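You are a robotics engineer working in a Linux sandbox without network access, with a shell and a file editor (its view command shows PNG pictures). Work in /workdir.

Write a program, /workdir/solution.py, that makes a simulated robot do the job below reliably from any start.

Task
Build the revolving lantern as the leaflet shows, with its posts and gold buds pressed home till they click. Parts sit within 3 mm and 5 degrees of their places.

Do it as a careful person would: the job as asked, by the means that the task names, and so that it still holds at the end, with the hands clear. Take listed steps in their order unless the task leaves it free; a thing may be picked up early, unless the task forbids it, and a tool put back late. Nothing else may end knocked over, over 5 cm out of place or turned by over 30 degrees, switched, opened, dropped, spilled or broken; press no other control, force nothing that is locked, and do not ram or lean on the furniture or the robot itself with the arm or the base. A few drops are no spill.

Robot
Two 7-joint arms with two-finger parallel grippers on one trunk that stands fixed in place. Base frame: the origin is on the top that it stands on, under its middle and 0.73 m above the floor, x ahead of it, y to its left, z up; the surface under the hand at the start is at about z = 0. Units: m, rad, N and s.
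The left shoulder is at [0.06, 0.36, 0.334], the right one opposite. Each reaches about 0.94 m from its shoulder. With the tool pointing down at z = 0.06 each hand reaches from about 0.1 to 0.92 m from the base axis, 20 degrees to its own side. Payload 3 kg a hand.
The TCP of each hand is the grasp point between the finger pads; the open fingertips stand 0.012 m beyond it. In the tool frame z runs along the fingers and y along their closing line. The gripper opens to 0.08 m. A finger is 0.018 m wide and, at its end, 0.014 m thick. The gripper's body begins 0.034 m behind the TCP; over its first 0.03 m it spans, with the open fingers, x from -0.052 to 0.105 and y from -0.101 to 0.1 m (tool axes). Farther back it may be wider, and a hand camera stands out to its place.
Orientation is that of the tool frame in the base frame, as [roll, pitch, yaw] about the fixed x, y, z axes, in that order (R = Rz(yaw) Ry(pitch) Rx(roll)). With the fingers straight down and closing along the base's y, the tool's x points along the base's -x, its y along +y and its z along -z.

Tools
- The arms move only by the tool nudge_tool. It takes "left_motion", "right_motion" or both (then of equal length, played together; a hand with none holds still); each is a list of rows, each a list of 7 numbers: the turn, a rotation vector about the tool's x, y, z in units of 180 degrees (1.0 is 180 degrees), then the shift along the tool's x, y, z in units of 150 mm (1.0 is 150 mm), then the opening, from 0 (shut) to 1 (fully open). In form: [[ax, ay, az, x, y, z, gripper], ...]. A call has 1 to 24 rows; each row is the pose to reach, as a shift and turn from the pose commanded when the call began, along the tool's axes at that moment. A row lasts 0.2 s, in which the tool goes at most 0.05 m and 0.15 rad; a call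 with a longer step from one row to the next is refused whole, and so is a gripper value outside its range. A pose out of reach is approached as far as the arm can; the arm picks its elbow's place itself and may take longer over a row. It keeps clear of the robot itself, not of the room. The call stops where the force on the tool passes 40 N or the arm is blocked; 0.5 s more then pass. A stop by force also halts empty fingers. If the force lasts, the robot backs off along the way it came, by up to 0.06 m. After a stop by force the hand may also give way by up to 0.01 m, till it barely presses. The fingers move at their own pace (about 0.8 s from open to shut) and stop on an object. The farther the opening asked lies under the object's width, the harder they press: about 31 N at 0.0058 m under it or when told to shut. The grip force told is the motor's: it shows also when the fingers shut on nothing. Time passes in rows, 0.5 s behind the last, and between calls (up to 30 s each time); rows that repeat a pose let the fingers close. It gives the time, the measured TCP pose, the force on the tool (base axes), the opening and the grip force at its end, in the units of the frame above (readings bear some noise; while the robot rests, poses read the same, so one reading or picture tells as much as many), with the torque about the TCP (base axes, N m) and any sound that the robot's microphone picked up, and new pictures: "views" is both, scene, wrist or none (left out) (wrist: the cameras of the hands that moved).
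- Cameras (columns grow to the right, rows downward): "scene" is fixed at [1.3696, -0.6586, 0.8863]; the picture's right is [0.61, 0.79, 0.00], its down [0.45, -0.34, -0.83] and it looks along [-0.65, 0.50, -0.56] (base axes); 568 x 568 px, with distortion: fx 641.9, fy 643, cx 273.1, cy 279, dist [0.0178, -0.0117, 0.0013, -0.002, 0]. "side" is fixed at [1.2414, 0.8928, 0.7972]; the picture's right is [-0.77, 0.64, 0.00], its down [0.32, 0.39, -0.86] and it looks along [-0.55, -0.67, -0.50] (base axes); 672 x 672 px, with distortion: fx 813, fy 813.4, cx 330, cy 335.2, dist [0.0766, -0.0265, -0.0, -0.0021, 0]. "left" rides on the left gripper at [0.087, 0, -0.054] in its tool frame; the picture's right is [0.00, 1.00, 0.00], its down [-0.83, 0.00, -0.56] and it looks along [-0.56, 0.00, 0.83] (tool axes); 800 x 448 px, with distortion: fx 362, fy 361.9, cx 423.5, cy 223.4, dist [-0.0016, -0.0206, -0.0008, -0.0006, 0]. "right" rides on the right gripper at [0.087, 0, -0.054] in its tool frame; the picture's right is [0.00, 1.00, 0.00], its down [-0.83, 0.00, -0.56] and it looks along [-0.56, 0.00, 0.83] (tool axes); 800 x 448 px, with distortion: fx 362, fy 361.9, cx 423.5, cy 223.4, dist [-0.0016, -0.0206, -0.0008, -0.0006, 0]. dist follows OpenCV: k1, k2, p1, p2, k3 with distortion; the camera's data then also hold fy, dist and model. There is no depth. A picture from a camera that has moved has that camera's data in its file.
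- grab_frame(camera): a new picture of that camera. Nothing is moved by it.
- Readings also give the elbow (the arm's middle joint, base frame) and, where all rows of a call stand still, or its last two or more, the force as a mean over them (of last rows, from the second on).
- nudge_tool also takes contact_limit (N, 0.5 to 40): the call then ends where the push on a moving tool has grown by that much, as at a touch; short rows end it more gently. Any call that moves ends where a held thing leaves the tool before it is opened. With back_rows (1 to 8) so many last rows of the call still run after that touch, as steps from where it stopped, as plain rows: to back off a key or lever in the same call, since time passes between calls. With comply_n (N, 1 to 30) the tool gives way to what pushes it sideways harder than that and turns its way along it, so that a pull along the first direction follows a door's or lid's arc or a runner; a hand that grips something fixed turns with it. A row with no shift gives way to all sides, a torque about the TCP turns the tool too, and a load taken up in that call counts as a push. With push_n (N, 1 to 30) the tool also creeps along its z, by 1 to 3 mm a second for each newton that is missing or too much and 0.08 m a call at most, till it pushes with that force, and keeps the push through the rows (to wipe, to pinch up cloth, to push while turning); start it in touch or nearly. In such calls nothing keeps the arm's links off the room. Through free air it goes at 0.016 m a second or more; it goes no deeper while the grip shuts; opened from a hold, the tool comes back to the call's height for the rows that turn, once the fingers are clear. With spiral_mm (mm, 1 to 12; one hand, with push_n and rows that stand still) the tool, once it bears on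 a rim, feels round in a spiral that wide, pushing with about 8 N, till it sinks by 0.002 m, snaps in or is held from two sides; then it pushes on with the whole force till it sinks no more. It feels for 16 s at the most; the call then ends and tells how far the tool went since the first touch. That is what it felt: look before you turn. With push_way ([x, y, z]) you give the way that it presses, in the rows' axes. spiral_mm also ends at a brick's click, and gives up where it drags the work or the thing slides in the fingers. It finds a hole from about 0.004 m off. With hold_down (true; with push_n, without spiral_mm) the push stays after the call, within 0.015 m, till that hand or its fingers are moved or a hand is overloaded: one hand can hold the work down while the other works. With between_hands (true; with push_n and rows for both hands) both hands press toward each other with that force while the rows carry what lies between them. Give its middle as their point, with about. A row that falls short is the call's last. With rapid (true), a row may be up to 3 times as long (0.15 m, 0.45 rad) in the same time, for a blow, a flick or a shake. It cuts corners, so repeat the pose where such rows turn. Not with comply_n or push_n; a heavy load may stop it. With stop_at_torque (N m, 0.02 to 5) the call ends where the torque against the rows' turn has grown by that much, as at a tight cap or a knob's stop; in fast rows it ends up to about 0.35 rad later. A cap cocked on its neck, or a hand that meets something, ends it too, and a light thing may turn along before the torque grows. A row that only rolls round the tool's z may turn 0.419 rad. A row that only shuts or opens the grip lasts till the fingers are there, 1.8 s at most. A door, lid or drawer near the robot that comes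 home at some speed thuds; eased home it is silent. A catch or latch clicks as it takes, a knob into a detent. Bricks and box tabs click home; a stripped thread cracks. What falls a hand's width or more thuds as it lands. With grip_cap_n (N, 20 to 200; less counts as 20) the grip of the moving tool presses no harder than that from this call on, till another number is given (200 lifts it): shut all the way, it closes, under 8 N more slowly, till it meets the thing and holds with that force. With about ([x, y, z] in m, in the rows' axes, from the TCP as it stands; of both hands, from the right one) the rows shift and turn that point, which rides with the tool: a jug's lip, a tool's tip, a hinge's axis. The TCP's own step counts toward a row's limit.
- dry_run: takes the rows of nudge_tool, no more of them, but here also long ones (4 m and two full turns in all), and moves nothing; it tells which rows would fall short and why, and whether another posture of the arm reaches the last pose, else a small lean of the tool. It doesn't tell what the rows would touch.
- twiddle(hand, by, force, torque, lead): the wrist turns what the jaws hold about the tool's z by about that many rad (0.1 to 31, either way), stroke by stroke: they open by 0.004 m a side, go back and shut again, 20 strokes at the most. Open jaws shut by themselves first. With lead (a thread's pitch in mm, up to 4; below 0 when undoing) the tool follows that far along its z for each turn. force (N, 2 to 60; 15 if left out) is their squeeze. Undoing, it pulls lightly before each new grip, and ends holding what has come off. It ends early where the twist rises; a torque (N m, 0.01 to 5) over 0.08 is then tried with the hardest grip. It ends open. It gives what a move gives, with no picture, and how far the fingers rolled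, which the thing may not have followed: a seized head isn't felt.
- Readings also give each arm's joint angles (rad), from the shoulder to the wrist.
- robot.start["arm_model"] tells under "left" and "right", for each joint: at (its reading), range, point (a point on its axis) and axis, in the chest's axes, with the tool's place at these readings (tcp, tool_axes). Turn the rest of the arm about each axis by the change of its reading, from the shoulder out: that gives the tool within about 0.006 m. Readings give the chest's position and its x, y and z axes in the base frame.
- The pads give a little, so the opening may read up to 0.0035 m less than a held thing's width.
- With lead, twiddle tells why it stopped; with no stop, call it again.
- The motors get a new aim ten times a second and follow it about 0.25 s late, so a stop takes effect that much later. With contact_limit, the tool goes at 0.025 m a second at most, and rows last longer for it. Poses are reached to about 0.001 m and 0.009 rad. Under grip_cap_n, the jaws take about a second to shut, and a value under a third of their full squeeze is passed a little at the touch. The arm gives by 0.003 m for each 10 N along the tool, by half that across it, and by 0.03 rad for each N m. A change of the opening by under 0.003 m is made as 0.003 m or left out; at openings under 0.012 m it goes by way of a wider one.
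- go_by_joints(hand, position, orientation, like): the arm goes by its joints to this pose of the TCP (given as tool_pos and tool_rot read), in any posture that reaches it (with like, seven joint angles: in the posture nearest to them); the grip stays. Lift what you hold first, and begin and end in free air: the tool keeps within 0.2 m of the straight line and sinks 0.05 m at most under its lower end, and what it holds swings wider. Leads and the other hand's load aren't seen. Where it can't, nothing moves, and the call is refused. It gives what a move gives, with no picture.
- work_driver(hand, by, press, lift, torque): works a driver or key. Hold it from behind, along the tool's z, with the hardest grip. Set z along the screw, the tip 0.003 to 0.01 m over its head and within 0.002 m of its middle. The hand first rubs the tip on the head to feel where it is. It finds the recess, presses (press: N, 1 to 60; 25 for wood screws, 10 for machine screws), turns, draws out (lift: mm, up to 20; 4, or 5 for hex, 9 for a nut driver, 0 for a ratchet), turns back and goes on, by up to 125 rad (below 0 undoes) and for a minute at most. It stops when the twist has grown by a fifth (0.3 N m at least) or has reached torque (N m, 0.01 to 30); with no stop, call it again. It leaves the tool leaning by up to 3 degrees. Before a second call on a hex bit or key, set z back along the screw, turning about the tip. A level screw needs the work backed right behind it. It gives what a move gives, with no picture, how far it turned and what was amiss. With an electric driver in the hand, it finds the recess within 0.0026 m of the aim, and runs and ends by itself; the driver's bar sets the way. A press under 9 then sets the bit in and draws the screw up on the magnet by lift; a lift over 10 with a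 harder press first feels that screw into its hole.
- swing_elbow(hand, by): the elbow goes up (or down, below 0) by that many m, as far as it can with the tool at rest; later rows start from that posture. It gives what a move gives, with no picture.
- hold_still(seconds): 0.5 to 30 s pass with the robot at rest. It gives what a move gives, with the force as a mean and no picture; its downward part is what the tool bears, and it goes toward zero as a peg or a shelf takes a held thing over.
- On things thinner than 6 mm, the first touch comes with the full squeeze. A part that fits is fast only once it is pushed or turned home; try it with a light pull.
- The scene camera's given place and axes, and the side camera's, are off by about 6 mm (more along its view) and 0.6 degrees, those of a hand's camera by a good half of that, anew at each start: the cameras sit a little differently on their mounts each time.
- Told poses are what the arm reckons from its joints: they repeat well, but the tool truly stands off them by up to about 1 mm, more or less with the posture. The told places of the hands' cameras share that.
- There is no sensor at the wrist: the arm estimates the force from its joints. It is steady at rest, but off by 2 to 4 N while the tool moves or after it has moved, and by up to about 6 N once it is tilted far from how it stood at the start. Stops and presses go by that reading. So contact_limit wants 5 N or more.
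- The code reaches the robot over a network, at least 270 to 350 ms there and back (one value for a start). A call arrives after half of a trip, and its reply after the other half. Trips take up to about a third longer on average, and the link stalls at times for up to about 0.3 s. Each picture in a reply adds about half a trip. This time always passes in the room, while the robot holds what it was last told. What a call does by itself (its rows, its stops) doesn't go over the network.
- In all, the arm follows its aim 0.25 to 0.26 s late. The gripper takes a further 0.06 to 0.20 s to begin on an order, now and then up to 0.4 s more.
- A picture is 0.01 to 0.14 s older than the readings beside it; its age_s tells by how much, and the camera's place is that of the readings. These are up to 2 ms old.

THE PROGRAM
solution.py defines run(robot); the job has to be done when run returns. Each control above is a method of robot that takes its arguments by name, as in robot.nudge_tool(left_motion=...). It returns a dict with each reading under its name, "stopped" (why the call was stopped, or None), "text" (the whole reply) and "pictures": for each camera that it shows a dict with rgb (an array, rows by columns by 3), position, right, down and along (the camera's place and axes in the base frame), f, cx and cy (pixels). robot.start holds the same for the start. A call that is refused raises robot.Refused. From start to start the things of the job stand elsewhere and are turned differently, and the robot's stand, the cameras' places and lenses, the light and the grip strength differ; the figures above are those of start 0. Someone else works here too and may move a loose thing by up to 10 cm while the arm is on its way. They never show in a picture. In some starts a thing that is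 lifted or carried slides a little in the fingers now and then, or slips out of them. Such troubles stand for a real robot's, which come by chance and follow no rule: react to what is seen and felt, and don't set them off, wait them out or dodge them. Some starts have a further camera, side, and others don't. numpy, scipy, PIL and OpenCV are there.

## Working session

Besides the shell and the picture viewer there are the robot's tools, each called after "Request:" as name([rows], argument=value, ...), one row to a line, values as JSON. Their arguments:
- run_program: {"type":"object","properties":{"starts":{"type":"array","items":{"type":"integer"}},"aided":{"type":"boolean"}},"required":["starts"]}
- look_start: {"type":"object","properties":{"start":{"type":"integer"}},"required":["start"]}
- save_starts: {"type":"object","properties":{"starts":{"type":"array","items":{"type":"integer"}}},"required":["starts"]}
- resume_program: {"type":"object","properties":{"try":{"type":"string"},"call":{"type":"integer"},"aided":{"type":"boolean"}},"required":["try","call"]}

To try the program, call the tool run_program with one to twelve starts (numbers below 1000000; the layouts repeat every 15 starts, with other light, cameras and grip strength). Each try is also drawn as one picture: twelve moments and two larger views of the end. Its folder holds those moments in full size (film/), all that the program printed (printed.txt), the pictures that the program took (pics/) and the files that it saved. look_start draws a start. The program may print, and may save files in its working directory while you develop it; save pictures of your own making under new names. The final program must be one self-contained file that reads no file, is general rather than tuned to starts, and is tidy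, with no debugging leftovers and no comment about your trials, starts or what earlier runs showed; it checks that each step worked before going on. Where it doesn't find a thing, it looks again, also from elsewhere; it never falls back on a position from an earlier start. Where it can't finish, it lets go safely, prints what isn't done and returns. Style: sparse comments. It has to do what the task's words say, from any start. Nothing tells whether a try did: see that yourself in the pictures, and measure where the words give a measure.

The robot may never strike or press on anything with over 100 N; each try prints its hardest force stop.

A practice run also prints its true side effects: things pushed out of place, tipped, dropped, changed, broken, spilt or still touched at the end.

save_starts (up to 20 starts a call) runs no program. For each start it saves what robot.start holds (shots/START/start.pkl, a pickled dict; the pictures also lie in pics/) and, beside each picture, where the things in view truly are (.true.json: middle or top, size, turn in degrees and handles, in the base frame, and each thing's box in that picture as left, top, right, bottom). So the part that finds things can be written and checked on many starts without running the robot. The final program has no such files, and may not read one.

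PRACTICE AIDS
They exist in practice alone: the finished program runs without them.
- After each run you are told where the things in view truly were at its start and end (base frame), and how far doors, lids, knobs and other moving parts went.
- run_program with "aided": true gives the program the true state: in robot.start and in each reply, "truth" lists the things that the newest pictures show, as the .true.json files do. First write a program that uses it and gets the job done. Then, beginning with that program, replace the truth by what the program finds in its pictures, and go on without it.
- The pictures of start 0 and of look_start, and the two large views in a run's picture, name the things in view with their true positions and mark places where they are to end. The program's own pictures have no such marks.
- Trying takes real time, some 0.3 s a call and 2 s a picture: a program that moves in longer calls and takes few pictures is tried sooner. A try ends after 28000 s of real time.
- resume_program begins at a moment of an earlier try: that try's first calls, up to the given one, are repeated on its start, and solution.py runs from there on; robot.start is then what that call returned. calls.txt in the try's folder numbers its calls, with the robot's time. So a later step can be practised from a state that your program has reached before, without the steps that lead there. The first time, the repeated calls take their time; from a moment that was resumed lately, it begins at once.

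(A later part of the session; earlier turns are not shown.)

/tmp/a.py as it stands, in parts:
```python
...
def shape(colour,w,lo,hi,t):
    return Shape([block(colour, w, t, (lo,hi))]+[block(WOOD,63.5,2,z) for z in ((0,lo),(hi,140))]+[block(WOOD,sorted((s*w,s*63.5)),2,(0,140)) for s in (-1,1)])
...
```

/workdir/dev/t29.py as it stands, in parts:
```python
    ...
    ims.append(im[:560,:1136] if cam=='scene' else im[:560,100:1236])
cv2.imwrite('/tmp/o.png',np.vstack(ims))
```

Request:
run_program(starts=[1184,1185,1186,1187,1188,1189,1190,1191,1192,1193,1194,1195])

```text
start 1184: the program ran to its end; ended at 1076 s after 494 calls; force stops 0; side effects: none; picture: runs/039_start1184/film.png
truly, at the start (base frame, m): pivot lamp middle [0.611, -0.361, 0.068], turned 33.0 degrees; fish drum middle [0.433, 0.109, 0.065], turned -9.0 degrees; yellow screen middle [0.41, -0.417, 0.086], turned -180.0 degrees; yellow screen middle [0.41, -0.307, 0.086], turned -180.0 degrees; pink screen middle [0.41, -0.362, 0.086], turned -180.0 degrees; pink screen middle [0.41, -0.252, 0.086], turned -180.0 degrees; lantern top frame middle [0.465, 0.311, 0.029], turned -95.0 degrees; lantern post middle [0.55, -0.42, 0.102], turned 90.0 degrees; lantern post middle [0.55, -0.365, 0.102], turned 90.0 degrees; lantern post middle [0.55, -0.31, 0.102], turned 90.0 degrees; lantern post middle [0.55, -0.255, 0.102], turned 90.0 degrees; gold bud middle [0.651, 0.18, 0.011], turned -92.0 degrees; gold bud middle [0.659, 0.03, 0.015], turned -13.0 degrees; gold bud middle [0.59, 0.278, 0.023], turned -155.0 degrees; gold bud middle [0.625, 0.108, 0.023], turned 129.0 degrees; lantern base middle [0.475, -0.045, 0.03], turned 90.0 degrees
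truly, at the end (base frame, m): pivot lamp middle [0.475, -0.045, 0.096], turned 68.0 degrees; fish drum middle [0.475, -0.046, 0.123], turned -24.0 degrees; yellow screen middle [0.543, -0.045, 0.11], turned 90.0 degrees; yellow screen middle [0.407, -0.045, 0.11], turned 90.0 degrees; pink screen middle [0.475, 0.023, 0.11], turned -180.0 degrees; pink screen middle [0.476, -0.113, 0.11], turned -180.0 degrees; lantern top frame middle [0.475, -0.045, 0.199], turned -90.0 degrees; lantern post middle [0.543, -0.113, 0.114], turned -179.0 degrees; lantern post middle [0.407, -0.113, 0.114], turned 90.0 degrees; lantern post middle [0.543, 0.023, 0.114], turned 91.0 degrees; lantern post middle [0.407, 0.023, 0.114], turned 90.0 degrees; gold bud middle [0.407, -0.113, 0.206], turned 109.0 degrees; gold bud middle [0.407, 0.023, 0.206], turned -17.0 degrees; gold bud middle [0.543, 0.023, 0.206], turned 106.0 degrees; gold bud middle [0.543, -0.113, 0.206], turned -109.0 degrees; lime middle [0.42, -0.73, 0.111], turned 100.0 degrees
Trying again: the yellow screen has slipped out.
Trying again: the right arm has no clear way.
Trying again: the right arm has no clear way.
Trying again: the right arm has no clear way.
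Trying again: the right arm has no clear way.
The lantern is built.

start 1185: the program ran to its end; ended at 1394 s after 618 calls; force stops 0; side effects: none; picture: runs/039_start1185/film.png
truly, at the start (base frame, m): pivot lamp middle [0.437, -0.207, 0.068], turned 63.0 degrees; fish drum middle [0.659, 0.014, 0.061], turned 60.0 degrees; yellow screen middle [0.41, -0.417, 0.086], turned -180.0 degrees; yellow screen middle [0.41, -0.307, 0.086], turned -180.0 degrees; pink screen middle [0.41, -0.362, 0.086], turned -180.0 degrees; pink screen middle [0.41, -0.252, 0.086], turned -180.0 degrees; lantern top frame middle [0.517, 0.361, 0.029], turned -104.0 degrees; lantern post middle [0.55, -0.42, 0.102], turned 90.0 degrees; lantern post middle [0.55, -0.365, 0.102], turned 90.0 degrees; lantern post middle [0.55, -0.31, 0.102], turned 90.0 degrees; lantern post middle [0.55, -0.255, 0.102], turned 90.0 degrees; gold bud middle [0.472, 0.082, 0.023], turned -91.0 degrees; gold bud middle [0.51, 0.152, 0.023], turned -105.0 degrees; gold bud middle [0.425, 0.111, 0.023], turned 107.0 degrees; gold bud middle [0.651, 0.223, 0.011], turned -154.0 degrees; kumquat middle [0.34, -0.73, 0.105], turned 87.0 degrees
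truly, at the end (base frame, m): pivot lamp middle [0.474, -0.044, 0.096], turned 157.0 degrees; fish drum middle [0.475, -0.044, 0.123], turned -16.0 degrees; yellow screen middle [0.543, -0.044, 0.11], turned -90.0 degrees; yellow screen middle [0.407, -0.044, 0.11], turned -90.0 degrees; pink screen middle [0.475, 0.024, 0.11], turned 180.0 degrees; pink screen middle [0.474, -0.112, 0.11], turned 179.0 degrees; lantern top frame middle [0.475, -0.045, 0.199], turned -91.0 degrees; lantern post middle [0.406, -0.112, 0.114], turned 0.0 degrees; lantern post middle [0.542, -0.113, 0.114], turned 90.0 degrees; lantern post middle [0.543, 0.023, 0.114], turned 90.0 degrees; lantern post middle [0.407, 0.024, 0.114], turned 89.0 degrees; gold bud middle [0.543, 0.023, 0.206], turned 108.0 degrees; gold bud middle [0.407, 0.024, 0.206], turned 107.0 degrees; gold bud middle [0.406, -0.112, 0.206], turned -21.0 degrees; gold bud middle [0.542, -0.113, 0.206], turned 74.0 degrees; lime middle [0.42, -0.73, 0.111], turned 100.0 degrees
Trying again: the post has slipped out.
Trying again: the lamp touched too early.
Trying again: the lamp touched too early.
Trying again: the lamp touched too early.
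Trying again: the lamp is not where it was.
The lantern is built.

start 1186: the program ran to its end; ended at 1001 s after 449 calls; force stops 0; side effects: none; picture: runs/039_start1186/film.png
truly, at the start (base frame, m): pivot lamp middle [0.613, -0.076, 0.068], turned -132.0 degrees; fish drum middle [0.454, 0.211, 0.065], turned -170.0 degrees; yellow screen middle [0.41, -0.317, 0.086], turned -180.0 degrees; yellow screen middle [0.41, -0.207, 0.086], turned -180.0 degrees; pink screen middle [0.41, -0.262, 0.086], turned -180.0 degrees; pink screen middle [0.41, -0.152, 0.086], turned -180.0 degrees; lantern top frame middle [0.42, 0.385, 0.029], turned 90.0 degrees; lantern post middle [0.55, -0.32, 0.102], turned 90.0 degrees; lantern post middle [0.55, -0.265, 0.102], turned 90.0 degrees; lantern post middle [0.55, -0.21, 0.102], turned 90.0 degrees; lantern post middle [0.55, -0.155, 0.102], turned 90.0 degrees; gold bud middle [0.528, 0.452, 0.023], turned -40.0 degrees; gold bud middle [0.593, 0.109, 0.023], turned 167.0 degrees; gold bud middle [0.334, 0.272, 0.023], turned 153.0 degrees; gold bud middle [0.574, 0.301, 0.023], turned 29.0 degrees; lantern base middle [0.475, 0.055, 0.03], turned 90.0 degrees
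truly, at the end (base frame, m): pivot lamp middle [0.475, 0.055, 0.096], turned -157.0 degrees; fish drum middle [0.476, 0.055, 0.123], turned 175.0 degrees; yellow screen middle [0.543, 0.055, 0.11], turned 90.0 degrees; yellow screen middle [0.408, 0.054, 0.11], turned -90.0 degrees; pink screen middle [0.475, 0.123, 0.11], turned -180.0 degrees; pink screen middle [0.476, -0.013, 0.11], turned -180.0 degrees; lantern top frame middle [0.476, 0.055, 0.199], turned 0.0 degrees; lantern post middle [0.543, -0.013, 0.114], turned 90.0 degrees; lantern post middle [0.407, -0.013, 0.114], turned 90.0 degrees; lantern post middle [0.543, 0.123, 0.114], turned 90.0 degrees; lantern post middle [0.407, 0.123, 0.114], turned -179.0 degrees; gold bud middle [0.407, -0.013, 0.206], turned -106.0 degrees; gold bud middle [0.543, 0.123, 0.206], turned 75.0 degrees; gold bud middle [0.543, -0.013, 0.206], turned -89.0 degrees; gold bud middle [0.407, 0.123, 0.206], turned 75.0 degrees; lime middle [0.42, -0.63, 0.111], turned 100.0 degrees
The lantern is built.

start 1187: the program ran to its end; ended at 1204 s after 538 calls; force stops 0; side effects: none; picture: runs/039_start1187/film.png
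truly, at the start (base frame, m): pivot lamp middle [0.374, -0.166, 0.068], turned 173.0 degrees; fish drum middle [0.631, 0.085, 0.065], turned 14.0 degrees; yellow screen middle [0.41, -0.417, 0.086], turned -180.0 degrees; yellow screen middle [0.41, -0.307, 0.086], turned -180.0 degrees; pink screen middle [0.41, -0.362, 0.086], turned -180.0 degrees; pink screen middle [0.41, -0.252, 0.086], turned -180.0 degrees; lantern top frame middle [0.43, 0.249, 0.029], turned -172.0 degrees; lantern post middle [0.55, -0.42, 0.102], turned 90.0 degrees; lantern post middle [0.55, -0.365, 0.102], turned 90.0 degrees; lantern post middle [0.55, -0.31, 0.102], turned 90.0 degrees; lantern post middle [0.55, -0.255, 0.102], turned 90.0 degrees; gold bud middle [0.631, -0.113, 0.023], turned 162.0 degrees; gold bud middle [0.349, -0.034, 0.023], turned -179.0 degrees; gold bud middle [0.55, 0.088, 0.023], turned -16.0 degrees; gold bud middle [0.459, 0.08, 0.023], turned 5.0 degrees; lantern base middle [0.475, -0.045, 0.03], turned 90.0 degrees
truly, at the end (base frame, m): pivot lamp middle [0.475, -0.045, 0.096], turned 169.0 degrees; fish drum middle [0.476, -0.045, 0.123], turned 29.0 degrees; yellow screen middle [0.543, -0.045, 0.11], turned -90.0 degrees; yellow screen middle [0.407, -0.044, 0.11], turned 90.0 degrees; pink screen middle [0.475, 0.024, 0.11], turned -180.0 degrees; pink screen middle [0.475, -0.112, 0.11], turned 180.0 degrees; lantern top frame middle [0.476, -0.044, 0.199], turned 90.0 degrees; lantern post middle [0.543, -0.113, 0.114], turned -179.0 degrees; lantern post middle [0.407, -0.113, 0.114], turned 90.0 degrees; lantern post middle [0.543, 0.023, 0.114], turned 91.0 degrees; lantern post middle [0.407, 0.023, 0.114], turned 90.0 degrees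; gold bud middle [0.543, -0.113, 0.206], turned 105.0 degrees; gold bud middle [0.407, 0.023, 0.206], turned 74.0 degrees; gold bud middle [0.407, -0.113, 0.206], turned 74.0 degrees; gold bud middle [0.543, 0.023, 0.206], turned 106.0 degrees; lime middle [0.42, -0.73, 0.111], turned 100.0 degrees
The lantern is built.

start 1188: the program ran to its end; ended at 1183 s after 529 calls; force stops 0; side effects: none; picture: runs/039_start1188/film.png
truly, at the start (base frame, m): pivot lamp middle [0.402, -0.47, 0.018], turned -2.0 degrees; fish drum middle [0.416, 0.218, 0.065], turned 85.0 degrees; yellow screen middle [0.41, -0.317, 0.086], turned -180.0 degrees; yellow screen middle [0.41, -0.207, 0.086], turned -180.0 degrees; pink screen middle [0.41, -0.262, 0.086], turned -180.0 degrees; pink screen middle [0.41, -0.152, 0.086], turned -180.0 degrees; lantern top frame middle [0.42, 0.385, 0.029], turned 90.0 degrees; lantern post middle [0.55, -0.32, 0.102], turned 90.0 degrees; lantern post middle [0.55, -0.265, 0.102], turned 90.0 degrees; lantern post middle [0.55, -0.21, 0.102], turned 90.0 degrees; lantern post middle [0.55, -0.155, 0.102], turned 90.0 degrees; gold bud middle [0.597, 0.105, 0.023], turned 169.0 degrees; gold bud middle [0.603, 0.339, 0.023], turned -110.0 degrees; gold bud middle [0.592, 0.264, 0.023], turned -50.0 degrees; gold bud middle [0.549, 0.223, 0.023], turned -64.0 degrees; lantern base middle [0.475, 0.055, 0.03], turned 90.0 degrees
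truly, at the end (base frame, m): pivot lamp middle [0.476, 0.056, 0.096], turned -172.0 degrees; fish drum middle [0.476, 0.056, 0.123], turned 70.0 degrees; yellow screen middle [0.544, 0.056, 0.11], turned 90.0 degrees; yellow screen middle [0.408, 0.056, 0.11], turned -90.0 degrees; pink screen middle [0.476, 0.123, 0.11], turned 180.0 degrees; pink screen middle [0.476, -0.013, 0.11], turned 180.0 degrees; lantern top frame middle [0.476, 0.056, 0.199], turned 90.0 degrees; lantern post middle [0.543, -0.013, 0.114], turned 90.0 degrees; lantern post middle [0.407, -0.012, 0.114], turned 90.0 degrees; lantern post middle [0.544, 0.123, 0.114], turned 91.0 degrees; lantern post middle [0.408, 0.124, 0.114], turned 180.0 degrees; gold bud middle [0.543, -0.013, 0.206], turned -89.0 degrees; gold bud middle [0.544, 0.123, 0.206], turned 75.0 degrees; gold bud middle [0.408, 0.124, 0.206], turned 74.0 degrees; gold bud middle [0.407, -0.012, 0.206], turned -106.0 degrees; lime middle [0.42, -0.63, 0.111], turned 100.0 degrees
Trying again: the post has slipped.
Trying again: the top frame is not where it was.
The lantern is built.

start 1189: the program ran to its end; ended at 1224 s after 551 calls; force stops 0; side effects: none; picture: runs/039_start1189/film.png
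truly, at the start (base frame, m): pivot lamp middle [0.505, -0.575, 0.012], turned 179.0 degrees; fish drum middle [0.583, 0.112, 0.065], turned -71.0 degrees; yellow screen middle [0.41, -0.417, 0.086], turned -180.0 degrees; yellow screen middle [0.41, -0.307, 0.086], turned -180.0 degrees; pink screen middle [0.41, -0.362, 0.086], turned -180.0 degrees; pink screen middle [0.41, -0.252, 0.086], turned -180.0 degrees; lantern top frame middle [0.42, 0.285, 0.029], turned 90.0 degrees; lantern post middle [0.55, -0.42, 0.102], turned 90.0 degrees; lantern post middle [0.55, -0.365, 0.102], turned 90.0 degrees; lantern post middle [0.55, -0.31, 0.102], turned 90.0 degrees; lantern post middle [0.55, -0.255, 0.102], turned 90.0 degrees; gold bud middle [0.65, -0.083, 0.011], turned 41.0 degrees; gold bud middle [0.478, 0.068, 0.023], turned -161.0 degrees; gold bud middle [0.586, 0.225, 0.023], turned -4.0 degrees; gold bud middle [0.42, 0.143, 0.023], turned -55.0 degrees; lantern base middle [0.475, -0.045, 0.03], turned 90.0 degrees
truly, at the end (base frame, m): pivot lamp middle [0.475, -0.045, 0.096], turned 161.0 degrees; fish drum middle [0.475, -0.046, 0.123], turned -71.0 degrees; yellow screen middle [0.544, -0.045, 0.11], turned -90.0 degrees; yellow screen middle [0.408, -0.045, 0.11], turned 90.0 degrees; pink screen middle [0.475, 0.023, 0.11], turned -180.0 degrees; pink screen middle [0.476, -0.113, 0.11], turned -180.0 degrees; lantern top frame middle [0.476, -0.045, 0.199], turned 0.0 degrees; lantern post middle [0.544, -0.113, 0.114], turned 180.0 degrees; lantern post middle [0.408, -0.113, 0.114], turned 90.0 degrees; lantern post middle [0.543, 0.023, 0.114], turned 91.0 degrees; lantern post middle [0.407, 0.023, 0.114], turned 90.0 degrees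; gold bud middle [0.408, -0.113, 0.206], turned 106.0 degrees; gold bud middle [0.544, -0.113, 0.206], turned 107.0 degrees; gold bud middle [0.543, 0.023, 0.206], turned 75.0 degrees; gold bud middle [0.407, 0.023, 0.206], turned 106.0 degrees; lime middle [0.42, -0.73, 0.111], turned 100.0 degrees
Trying again: the bud is not where it was.
The lantern is built.

start 1190: the program ran to its end; ended at 1077 s after 483 calls; force stops 0; side effects: none; picture: runs/039_start1190/film.png
truly, at the start (base frame, m): pivot lamp middle [0.552, -0.108, 0.068], turned -10.0 degrees; fish drum middle [0.564, 0.216, 0.065], turned 165.0 degrees; yellow screen middle [0.41, -0.317, 0.086], turned -180.0 degrees; yellow screen middle [0.41, -0.207, 0.086], turned -180.0 degrees; pink screen middle [0.41, -0.262, 0.086], turned -180.0 degrees; pink screen middle [0.41, -0.152, 0.086], turned -180.0 degrees; lantern top frame middle [0.42, 0.385, 0.029], turned 90.0 degrees; lantern post middle [0.55, -0.32, 0.102], turned 90.0 degrees; lantern post middle [0.55, -0.265, 0.102], turned 90.0 degrees; lantern post middle [0.55, -0.21, 0.102], turned 90.0 degrees; lantern post middle [0.55, -0.155, 0.102], turned 90.0 degrees; gold bud middle [0.671, 0.32, 0.011], turned 40.0 degrees; gold bud middle [0.654, 0.196, 0.011], turned -7.0 degrees; gold bud middle [0.356, 0.097, 0.023], turned -94.0 degrees; gold bud middle [0.588, 0.465, 0.023], turned -66.0 degrees; lantern base middle [0.475, 0.055, 0.03], turned 90.0 degrees
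truly, at the end (base frame, m): pivot lamp middle [0.475, 0.055, 0.096], turned 9.0 degrees; fish drum middle [0.475, 0.055, 0.123], turned 166.0 degrees; yellow screen middle [0.543, 0.055, 0.11], turned 90.0 degrees; yellow screen middle [0.407, 0.055, 0.11], turned -90.0 degrees; pink screen middle [0.475, 0.123, 0.11], turned 180.0 degrees; pink screen middle [0.475, -0.014, 0.11], turned 180.0 degrees; lantern top frame middle [0.475, 0.054, 0.199], turned 90.0 degrees; lantern post middle [0.543, -0.013, 0.114], turned 91.0 degrees; lantern post middle [0.407, -0.013, 0.114], turned 90.0 degrees; lantern post middle [0.543, 0.123, 0.114], turned 90.0 degrees; lantern post middle [0.407, 0.123, 0.114], turned -180.0 degrees; gold bud middle [0.543, -0.013, 0.206], turned -165.0 degrees; gold bud middle [0.407, 0.123, 0.206], turned 73.0 degrees; gold bud middle [0.543, 0.123, 0.206], turned 74.0 degrees; gold bud middle [0.407, -0.013, 0.206], turned -106.0 degrees; lime middle [0.42, -0.63, 0.111], turned 100.0 degrees
The lantern is built.

start 1191: the program ran to its end; ended at 1083 s after 494 calls; force stops 0; side effects: none; picture: runs/039_start1191/film.png
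truly, at the start (base frame, m): pivot lamp middle [0.569, 0.247, 0.068], turned -76.0 degrees; fish drum middle [0.418, 0.312, 0.065], turned -88.0 degrees; yellow screen middle [0.41, -0.267, 0.086], turned -180.0 degrees; yellow screen middle [0.41, -0.157, 0.086], turned -180.0 degrees; pink screen middle [0.41, -0.212, 0.086], turned -180.0 degrees; pink screen middle [0.41, -0.102, 0.086], turned -180.0 degrees; lantern top frame middle [0.425, 0.466, 0.029], turned -98.0 degrees; lantern post middle [0.55, -0.27, 0.102], turned 90.0 degrees; lantern post middle [0.55, -0.215, 0.102], turned 90.0 degrees; lantern post middle [0.55, -0.16, 0.102], turned 90.0 degrees; lantern post middle [0.55, -0.105, 0.102], turned 90.0 degrees; gold bud middle [0.335, 0.198, 0.024], turned 0.0 degrees; gold bud middle [0.594, 0.291, 0.023], turned -139.0 degrees; gold bud middle [0.515, 0.305, 0.023], turned 159.0 degrees; gold bud middle [0.518, 0.238, 0.023], turned 129.0 degrees; lantern base middle [0.475, 0.105, 0.03], turned 90.0 degrees
truly, at the end (base frame, m): pivot lamp middle [0.475, 0.105, 0.096], turned -67.0 degrees; fish drum middle [0.475, 0.104, 0.123], turned -102.0 degrees; yellow screen middle [0.544, 0.105, 0.11], turned -90.0 degrees; yellow screen middle [0.408, 0.105, 0.11], turned -90.0 degrees; pink screen middle [0.475, 0.173, 0.11], turned -180.0 degrees; pink screen middle [0.476, 0.037, 0.11], turned -180.0 degrees; lantern top frame middle [0.475, 0.105, 0.199], turned -90.0 degrees; lantern post middle [0.543, 0.037, 0.114], turned 91.0 degrees; lantern post middle [0.407, 0.037, 0.114], turned -180.0 degrees; lantern post middle [0.543, 0.173, 0.114], turned 90.0 degrees; lantern post middle [0.407, 0.173, 0.114], turned -180.0 degrees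; gold bud middle [0.543, 0.037, 0.206], turned 17.0 degrees; gold bud middle [0.543, 0.173, 0.206], turned -73.0 degrees; gold bud middle [0.407, 0.173, 0.206], turned 74.0 degrees; gold bud middle [0.407, 0.037, 0.206], turned -107.0 degrees; lime middle [0.42, -0.58, 0.111], turned 100.0 degrees
Trying again: there is no room round the bud.
Trying again: the bud is not where it was.
Trying again: there is no room round the bud.
The lantern is built.

start 1192: the program ran to its end; ended at 1045 s after 476 calls; force stops 0; side effects: none; picture: runs/039_start1192/film.png
truly, at the start (base frame, m): pivot lamp middle [0.615, -0.076, 0.068], turned 143.0 degrees; fish drum middle [0.407, 0.104, 0.065], turned -1.0 degrees; yellow screen middle [0.41, -0.417, 0.086], turned -180.0 degrees; yellow screen middle [0.41, -0.307, 0.086], turned -180.0 degrees; pink screen middle [0.41, -0.362, 0.086], turned -180.0 degrees; pink screen middle [0.41, -0.252, 0.086], turned -180.0 degrees; lantern top frame middle [0.427, 0.317, 0.029], turned 163.0 degrees; lantern post middle [0.55, -0.42, 0.102], turned 90.0 degrees; lantern post middle [0.55, -0.365, 0.102], turned 90.0 degrees; lantern post middle [0.55, -0.31, 0.102], turned 90.0 degrees; lantern post middle [0.55, -0.255, 0.102], turned 90.0 degrees; gold bud middle [0.6, 0.148, 0.023], turned -89.0 degrees; gold bud middle [0.6, 0.05, 0.023], turned 170.0 degrees; gold bud middle [0.466, 0.179, 0.023], turned 64.0 degrees; gold bud middle [0.688, 0.215, 0.011], turned 119.0 degrees; lantern base middle [0.475, -0.045, 0.03], turned 90.0 degrees
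truly, at the end (base frame, m): pivot lamp middle [0.475, -0.046, 0.096], turned 68.0 degrees; fish drum middle [0.475, -0.046, 0.123], turned 30.0 degrees; yellow screen middle [0.543, -0.046, 0.11], turned -90.0 degrees; yellow screen middle [0.406, -0.047, 0.11], turned -90.0 degrees; pink screen middle [0.474, 0.022, 0.11], turned -180.0 degrees; pink screen middle [0.475, -0.114, 0.11], turned -179.0 degrees; lantern top frame middle [0.474, -0.047, 0.199], turned -180.0 degrees; lantern post middle [0.543, -0.114, 0.114], turned 90.0 degrees; lantern post middle [0.407, -0.115, 0.114], turned 90.0 degrees; lantern post middle [0.542, 0.022, 0.114], turned 91.0 degrees; lantern post middle [0.406, 0.021, 0.114], turned 90.0 degrees; gold bud middle [0.543, -0.114, 0.206], turned 75.0 degrees; gold bud middle [0.542, 0.022, 0.206], turned 105.0 degrees; gold bud middle [0.406, 0.021, 0.206], turned 74.0 degrees; gold bud middle [0.407, -0.115, 0.206], turned 164.0 degrees; lime middle [0.42, -0.73, 0.111], turned 100.0 degrees
truly, parts that move: herb spinner crank turns from 0 (shut) to 360 (open) degrees: -0 at the start, -0 to -0 on the way, -0 at the end
The lantern is built.

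start 1193: the program ran to its end; ended at 1124 s after 513 calls; force stops 0; side effects: none; picture: runs/039_start1193/film.png
truly, at the start (base frame, m): pivot lamp middle [0.617, -0.206, 0.068], turned 68.0 degrees; fish drum middle [0.653, 0.204, 0.062], turned 163.0 degrees; yellow screen middle [0.41, -0.417, 0.086], turned -180.0 degrees; yellow screen middle [0.41, -0.307, 0.086], turned -180.0 degrees; pink screen middle [0.41, -0.362, 0.086], turned -180.0 degrees; pink screen middle [0.41, -0.252, 0.086], turned -180.0 degrees; lantern top frame middle [0.436, 0.321, 0.029], turned -97.0 degrees; lantern post middle [0.55, -0.42, 0.102], turned 90.0 degrees; lantern post middle [0.55, -0.365, 0.102], turned 90.0 degrees; lantern post middle [0.55, -0.31, 0.102], turned 90.0 degrees; lantern post middle [0.55, -0.255, 0.102], turned 90.0 degrees; gold bud middle [0.499, 0.118, 0.023], turned -120.0 degrees; gold bud middle [0.658, 0.009, 0.01], turned 5.0 degrees; gold bud middle [0.446, 0.129, 0.023], turned 85.0 degrees; gold bud middle [0.342, 0.141, 0.023], turned -23.0 degrees; lantern base middle [0.475, -0.045, 0.03], turned 90.0 degrees
truly, at the end (base frame, m): pivot lamp middle [0.475, -0.046, 0.096], turned 68.0 degrees; fish drum middle [0.475, -0.046, 0.123], turned -120.0 degrees; yellow screen middle [0.543, -0.045, 0.11], turned -90.0 degrees; yellow screen middle [0.406, -0.046, 0.11], turned 90.0 degrees; pink screen middle [0.475, 0.023, 0.11], turned -180.0 degrees; pink screen middle [0.476, -0.114, 0.11], turned -180.0 degrees; lantern top frame middle [0.475, -0.046, 0.199], turned -90.0 degrees; lantern post middle [0.543, -0.114, 0.114], turned -180.0 degrees; lantern post middle [0.407, -0.114, 0.114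], turned 91.0 degrees; lantern post middle [0.543, 0.022, 0.114], turned 91.0 degrees; lantern post middle [0.407, 0.022, 0.114], turned 90.0 degrees; gold bud middle [0.543, 0.022, 0.206], turned 106.0 degrees; gold bud middle [0.407, -0.114, 0.206], turned -163.0 degrees; gold bud middle [0.407, 0.022, 0.206], turned 74.0 degrees; gold bud middle [0.543, -0.114, 0.206], turned 107.0 degrees; lime middle [0.42, -0.73, 0.111], turned 100.0 degrees
The lantern is built.

start 1194: the program ran to its end; ended at 1025 s after 469 calls; force stops 0; side effects: none; picture: runs/039_start1194/film.png
truly, at the start (base frame, m): pivot lamp middle [0.602, -0.182, 0.068], turned 73.0 degrees; fish drum middle [0.439, 0.277, 0.065], turned 84.0 degrees; yellow screen middle [0.41, -0.267, 0.086], turned -180.0 degrees; yellow screen middle [0.41, -0.157, 0.086], turned -180.0 degrees; pink screen middle [0.41, -0.212, 0.086], turned -180.0 degrees; pink screen middle [0.41, -0.102, 0.086], turned -180.0 degrees; lantern top frame middle [0.42, 0.435, 0.029], turned 90.0 degrees; lantern post middle [0.55, -0.27, 0.102], turned 90.0 degrees; lantern post middle [0.55, -0.215, 0.102], turned 90.0 degrees; lantern post middle [0.55, -0.16, 0.102], turned 90.0 degrees; lantern post middle [0.55, -0.105, 0.102], turned 90.0 degrees; gold bud middle [0.651, -0.068, 0.011], turned 104.0 degrees; gold bud middle [0.59, 0.103, 0.023], turned 140.0 degrees; gold bud middle [0.63, 0.467, 0.023], turned 1.0 degrees; gold bud middle [0.62, 0.316, 0.023], turned -109.0 degrees; lantern base middle [0.475, 0.105, 0.03], turned 90.0 degrees
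truly, at the end (base frame, m): pivot lamp middle [0.475, 0.106, 0.096], turned 113.0 degrees; fish drum middle [0.475, 0.106, 0.123], turned 70.0 degrees; yellow screen middle [0.543, 0.106, 0.11], turned -89.0 degrees; yellow screen middle [0.407, 0.103, 0.11], turned -89.0 degrees; pink screen middle [0.474, 0.173, 0.11], turned -179.0 degrees; pink screen middle [0.477, 0.037, 0.11], turned -179.0 degrees; lantern top frame middle [0.475, 0.104, 0.199], turned 91.0 degrees; lantern post middle [0.544, 0.038, 0.114], turned 92.0 degrees; lantern post middle [0.408, 0.036, 0.114], turned -179.0 degrees; lantern post middle [0.542, 0.174, 0.114], turned 91.0 degrees; lantern post middle [0.406, 0.172, 0.114], turned 91.0 degrees; gold bud middle [0.408, 0.036, 0.206], turned -73.0 degrees; gold bud middle [0.406, 0.172, 0.206], turned 107.0 degrees; gold bud middle [0.544, 0.038, 0.206], turned -89.0 degrees; gold bud middle [0.542, 0.174, 0.206], turned 75.0 degrees; lime middle [0.42, -0.58, 0.111], turned 100.0 degrees
The lantern is built.

start 1195: the program ran to its end; ended at 1124 s after 508 calls; force stops 0; side effects: none; picture: runs/039_start1195/film.png
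truly, at the start (base frame, m): pivot lamp middle [0.588, -0.109, 0.068], turned 178.0 degrees; fish drum middle [0.4, 0.225, 0.065], turned 90.0 degrees; yellow screen middle [0.41, -0.317, 0.086], turned -180.0 degrees; yellow screen middle [0.41, -0.207, 0.086], turned -180.0 degrees; pink screen middle [0.41, -0.262, 0.086], turned -180.0 degrees; pink screen middle [0.41, -0.152, 0.086], turned -180.0 degrees; lantern top frame middle [0.462, 0.469, 0.029], turned 126.0 degrees; lantern post middle [0.55, -0.32, 0.102], turned 90.0 degrees; lantern post middle [0.55, -0.265, 0.102], turned 90.0 degrees; lantern post middle [0.55, -0.21, 0.102], turned 90.0 degrees; lantern post middle [0.55, -0.155, 0.102], turned 90.0 degrees; gold bud middle [0.466, 0.31, 0.023], turned -150.0 degrees; gold bud middle [0.5, 0.194, 0.023], turned -113.0 degrees; gold bud middle [0.673, 0.135, 0.01], turned -134.0 degrees; gold bud middle [0.504, 0.262, 0.023], turned -1.0 degrees; lantern base middle [0.475, 0.055, 0.03], turned 90.0 degrees
truly, at the end (base frame, m): pivot lamp middle [0.475, 0.056, 0.096], turned -158.0 degrees; fish drum middle [0.475, 0.055, 0.123], turned 45.0 degrees; yellow screen middle [0.544, 0.055, 0.11], turned 90.0 degrees; yellow screen middle [0.407, 0.055, 0.11], turned -90.0 degrees; pink screen middle [0.475, 0.123, 0.11], turned -180.0 degrees; pink screen middle [0.475, -0.013, 0.11], turned -180.0 degrees; lantern top frame middle [0.475, 0.054, 0.199], turned -180.0 degrees; lantern post middle [0.543, -0.013, 0.114], turned 90.0 degrees; lantern post middle [0.407, -0.013, 0.114], turned 90.0 degrees; lantern post middle [0.543, 0.123, 0.114], turned 91.0 degrees; lantern post middle [0.407, 0.123, 0.114], turned -180.0 degrees;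 gold bud middle [0.543, -0.013, 0.206], turned -3.0 degrees; gold bud middle [0.543, 0.123, 0.206], turned 75.0 degrees; gold bud middle [0.407, -0.013, 0.206], turned -53.0 degrees; gold bud middle [0.407, 0.123, 0.206], turned 106.0 degrees; lime middle [0.42, -0.63, 0.111], turned 100.0 degrees
The lantern is built.
```

```bash
cd /workdir; cmp solution.py runs/039_start1195/solution.py && echo same; grep -nE '^.{121,}$|pickle|open\(|truth|_LOG' solution.py; ls runs/039_start1185/film; python3 - <<'EOF'
import cv2,glob,numpy as np
ims=[cv2.imread(sorted(glob.glob('/workdir/runs/039_start%d/film/*.png'%n))[-1]) for n in range(1184,1196)]
ims=[cv2.resize(i[:,(i.shape[1]-i.shape[0])//2:(i.shape[1]+i.shape[0])//2],(450,450)) for i in ims]
for i,n in zip(ims,range(1184,1196)): cv2.putText(i,str(n),(8,30),0,1,(0,255,255),2)
cv2.imwrite('/tmp/o.png',np.vstack([np.hstack(ims[k:k+4]) for k in (0,4,8)]))
EOF
```

```text
same
00_0s.png
01_40s.png
02_80s.png
03_173s.png
04_251s.png
05_356s.png
06_444s.png
07_615s.png
08_843s.png
09_1047s.png
10_1225s.png
11_1394s.png
```

View /tmp/o.png

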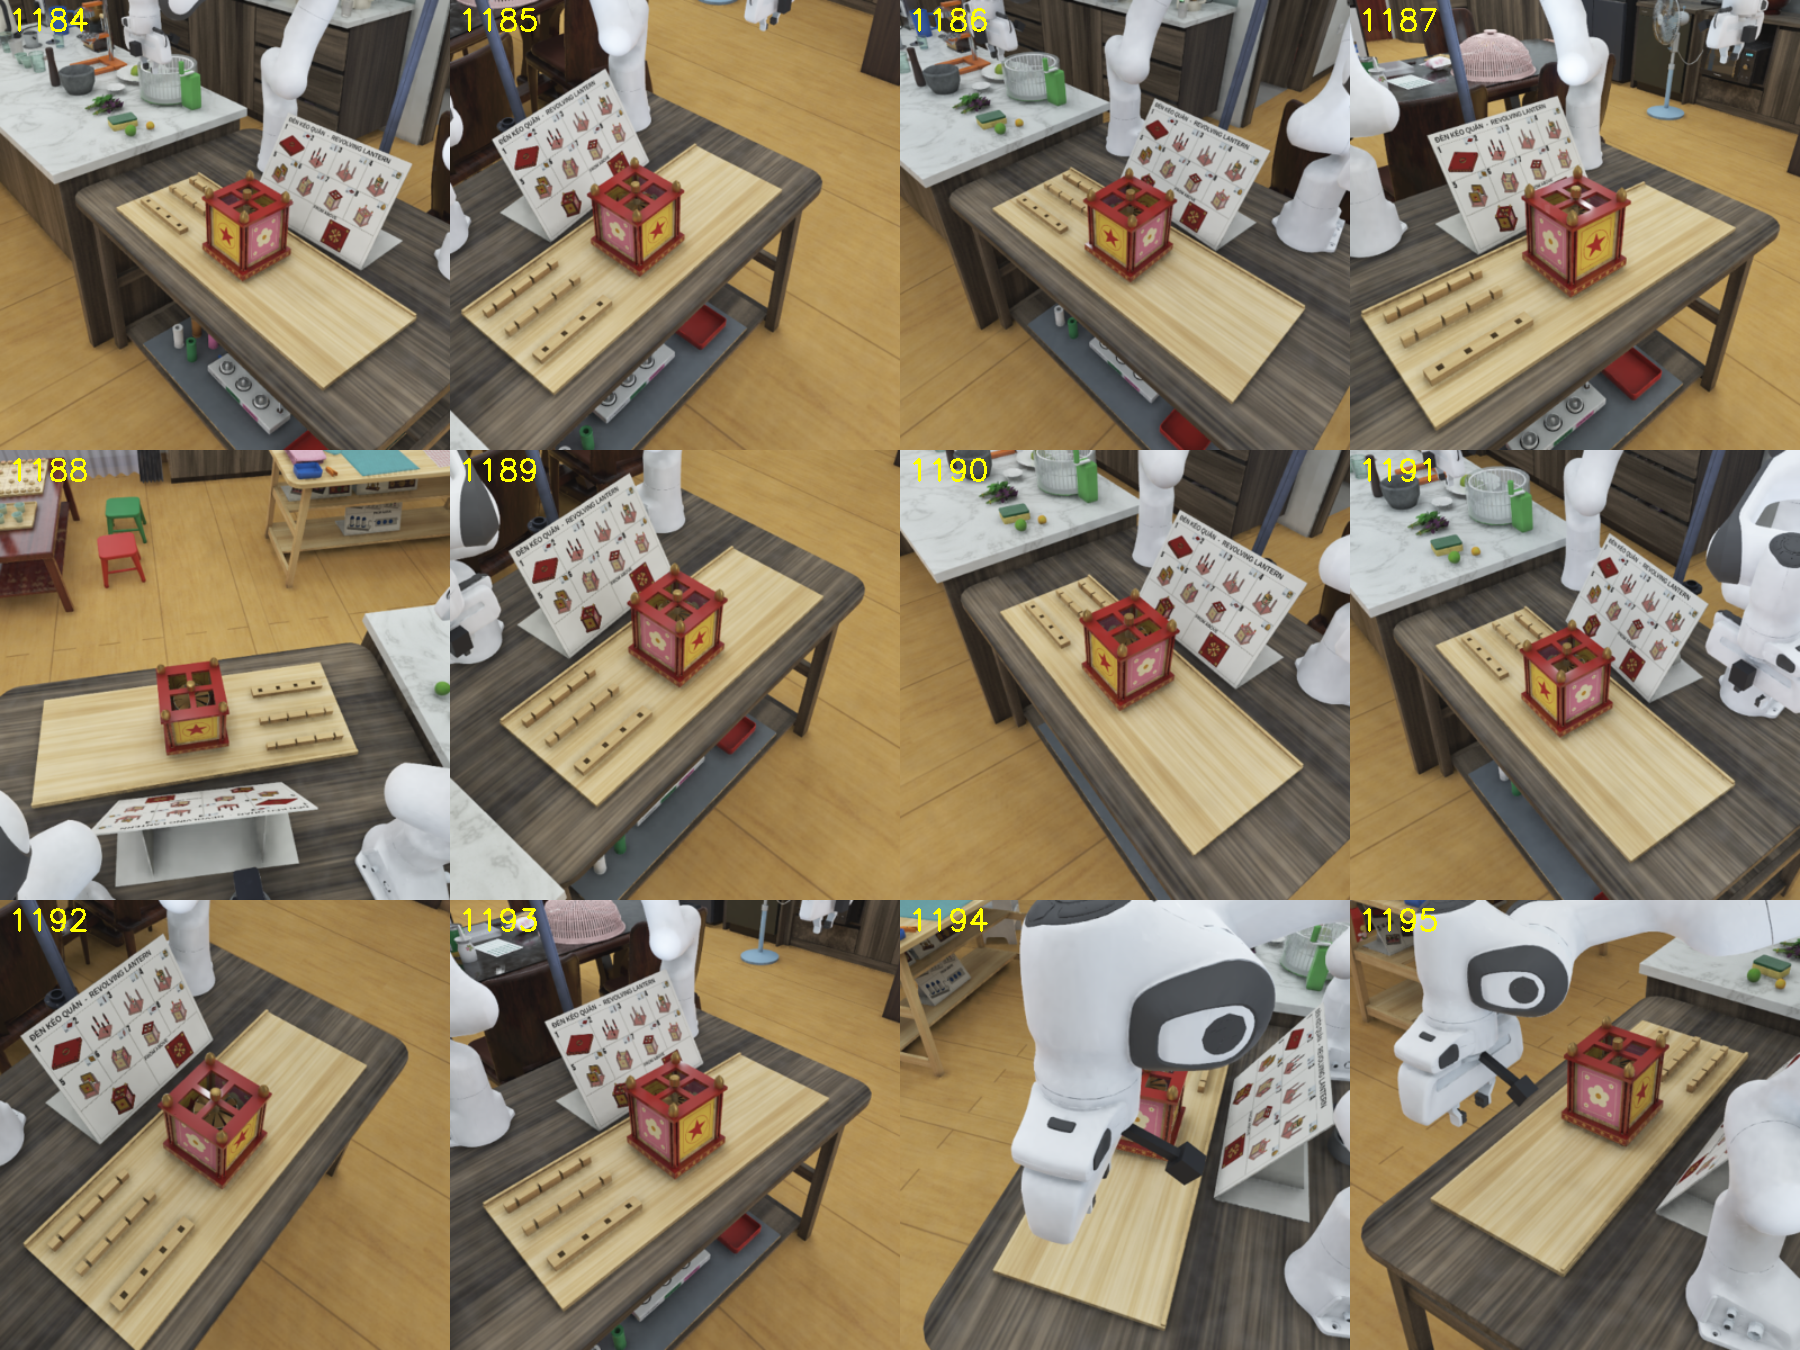

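View /workdir/runs/039_start1185/film.png

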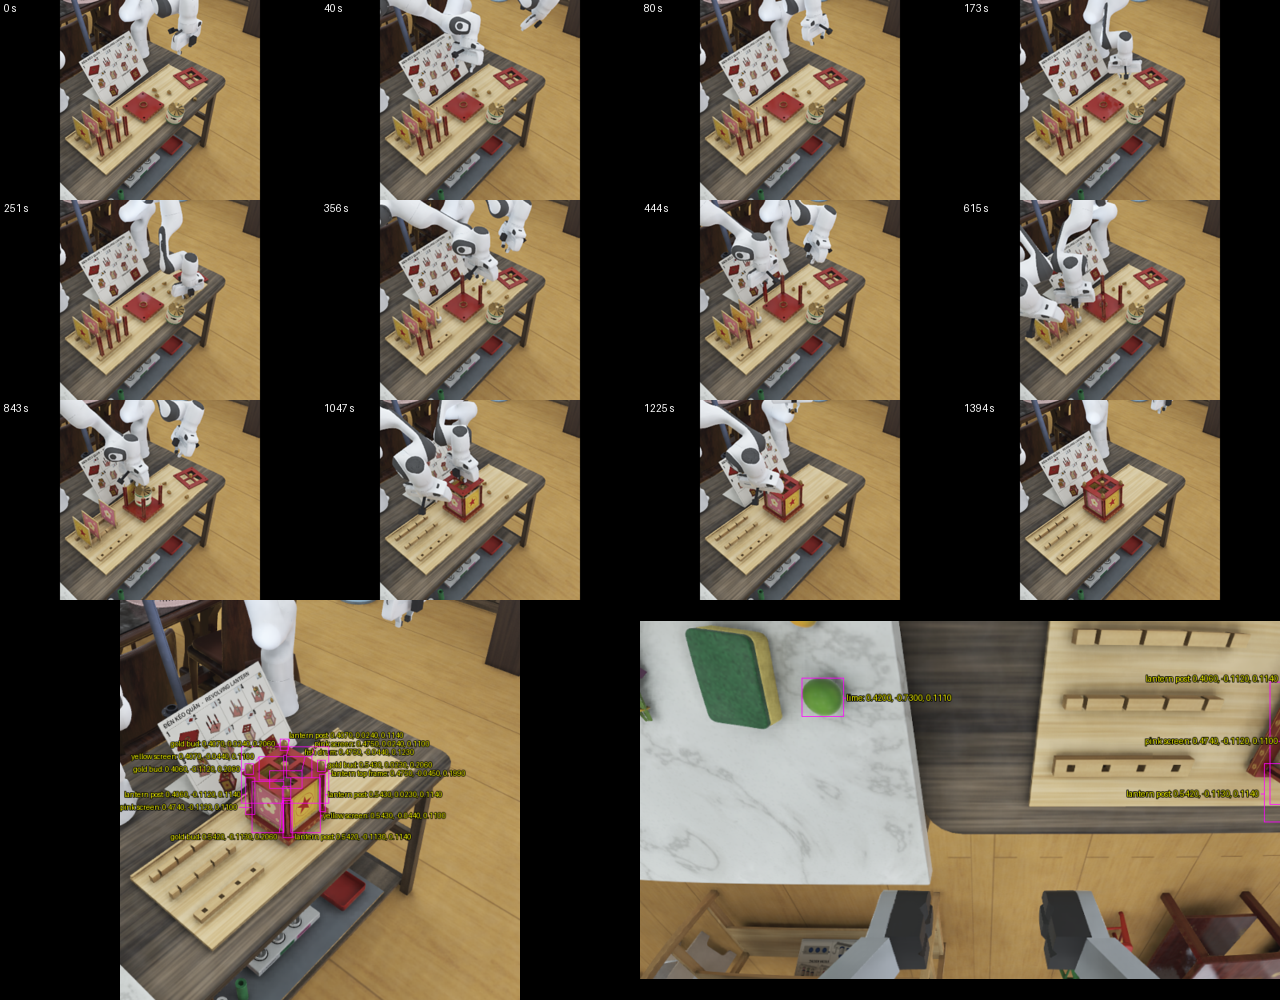

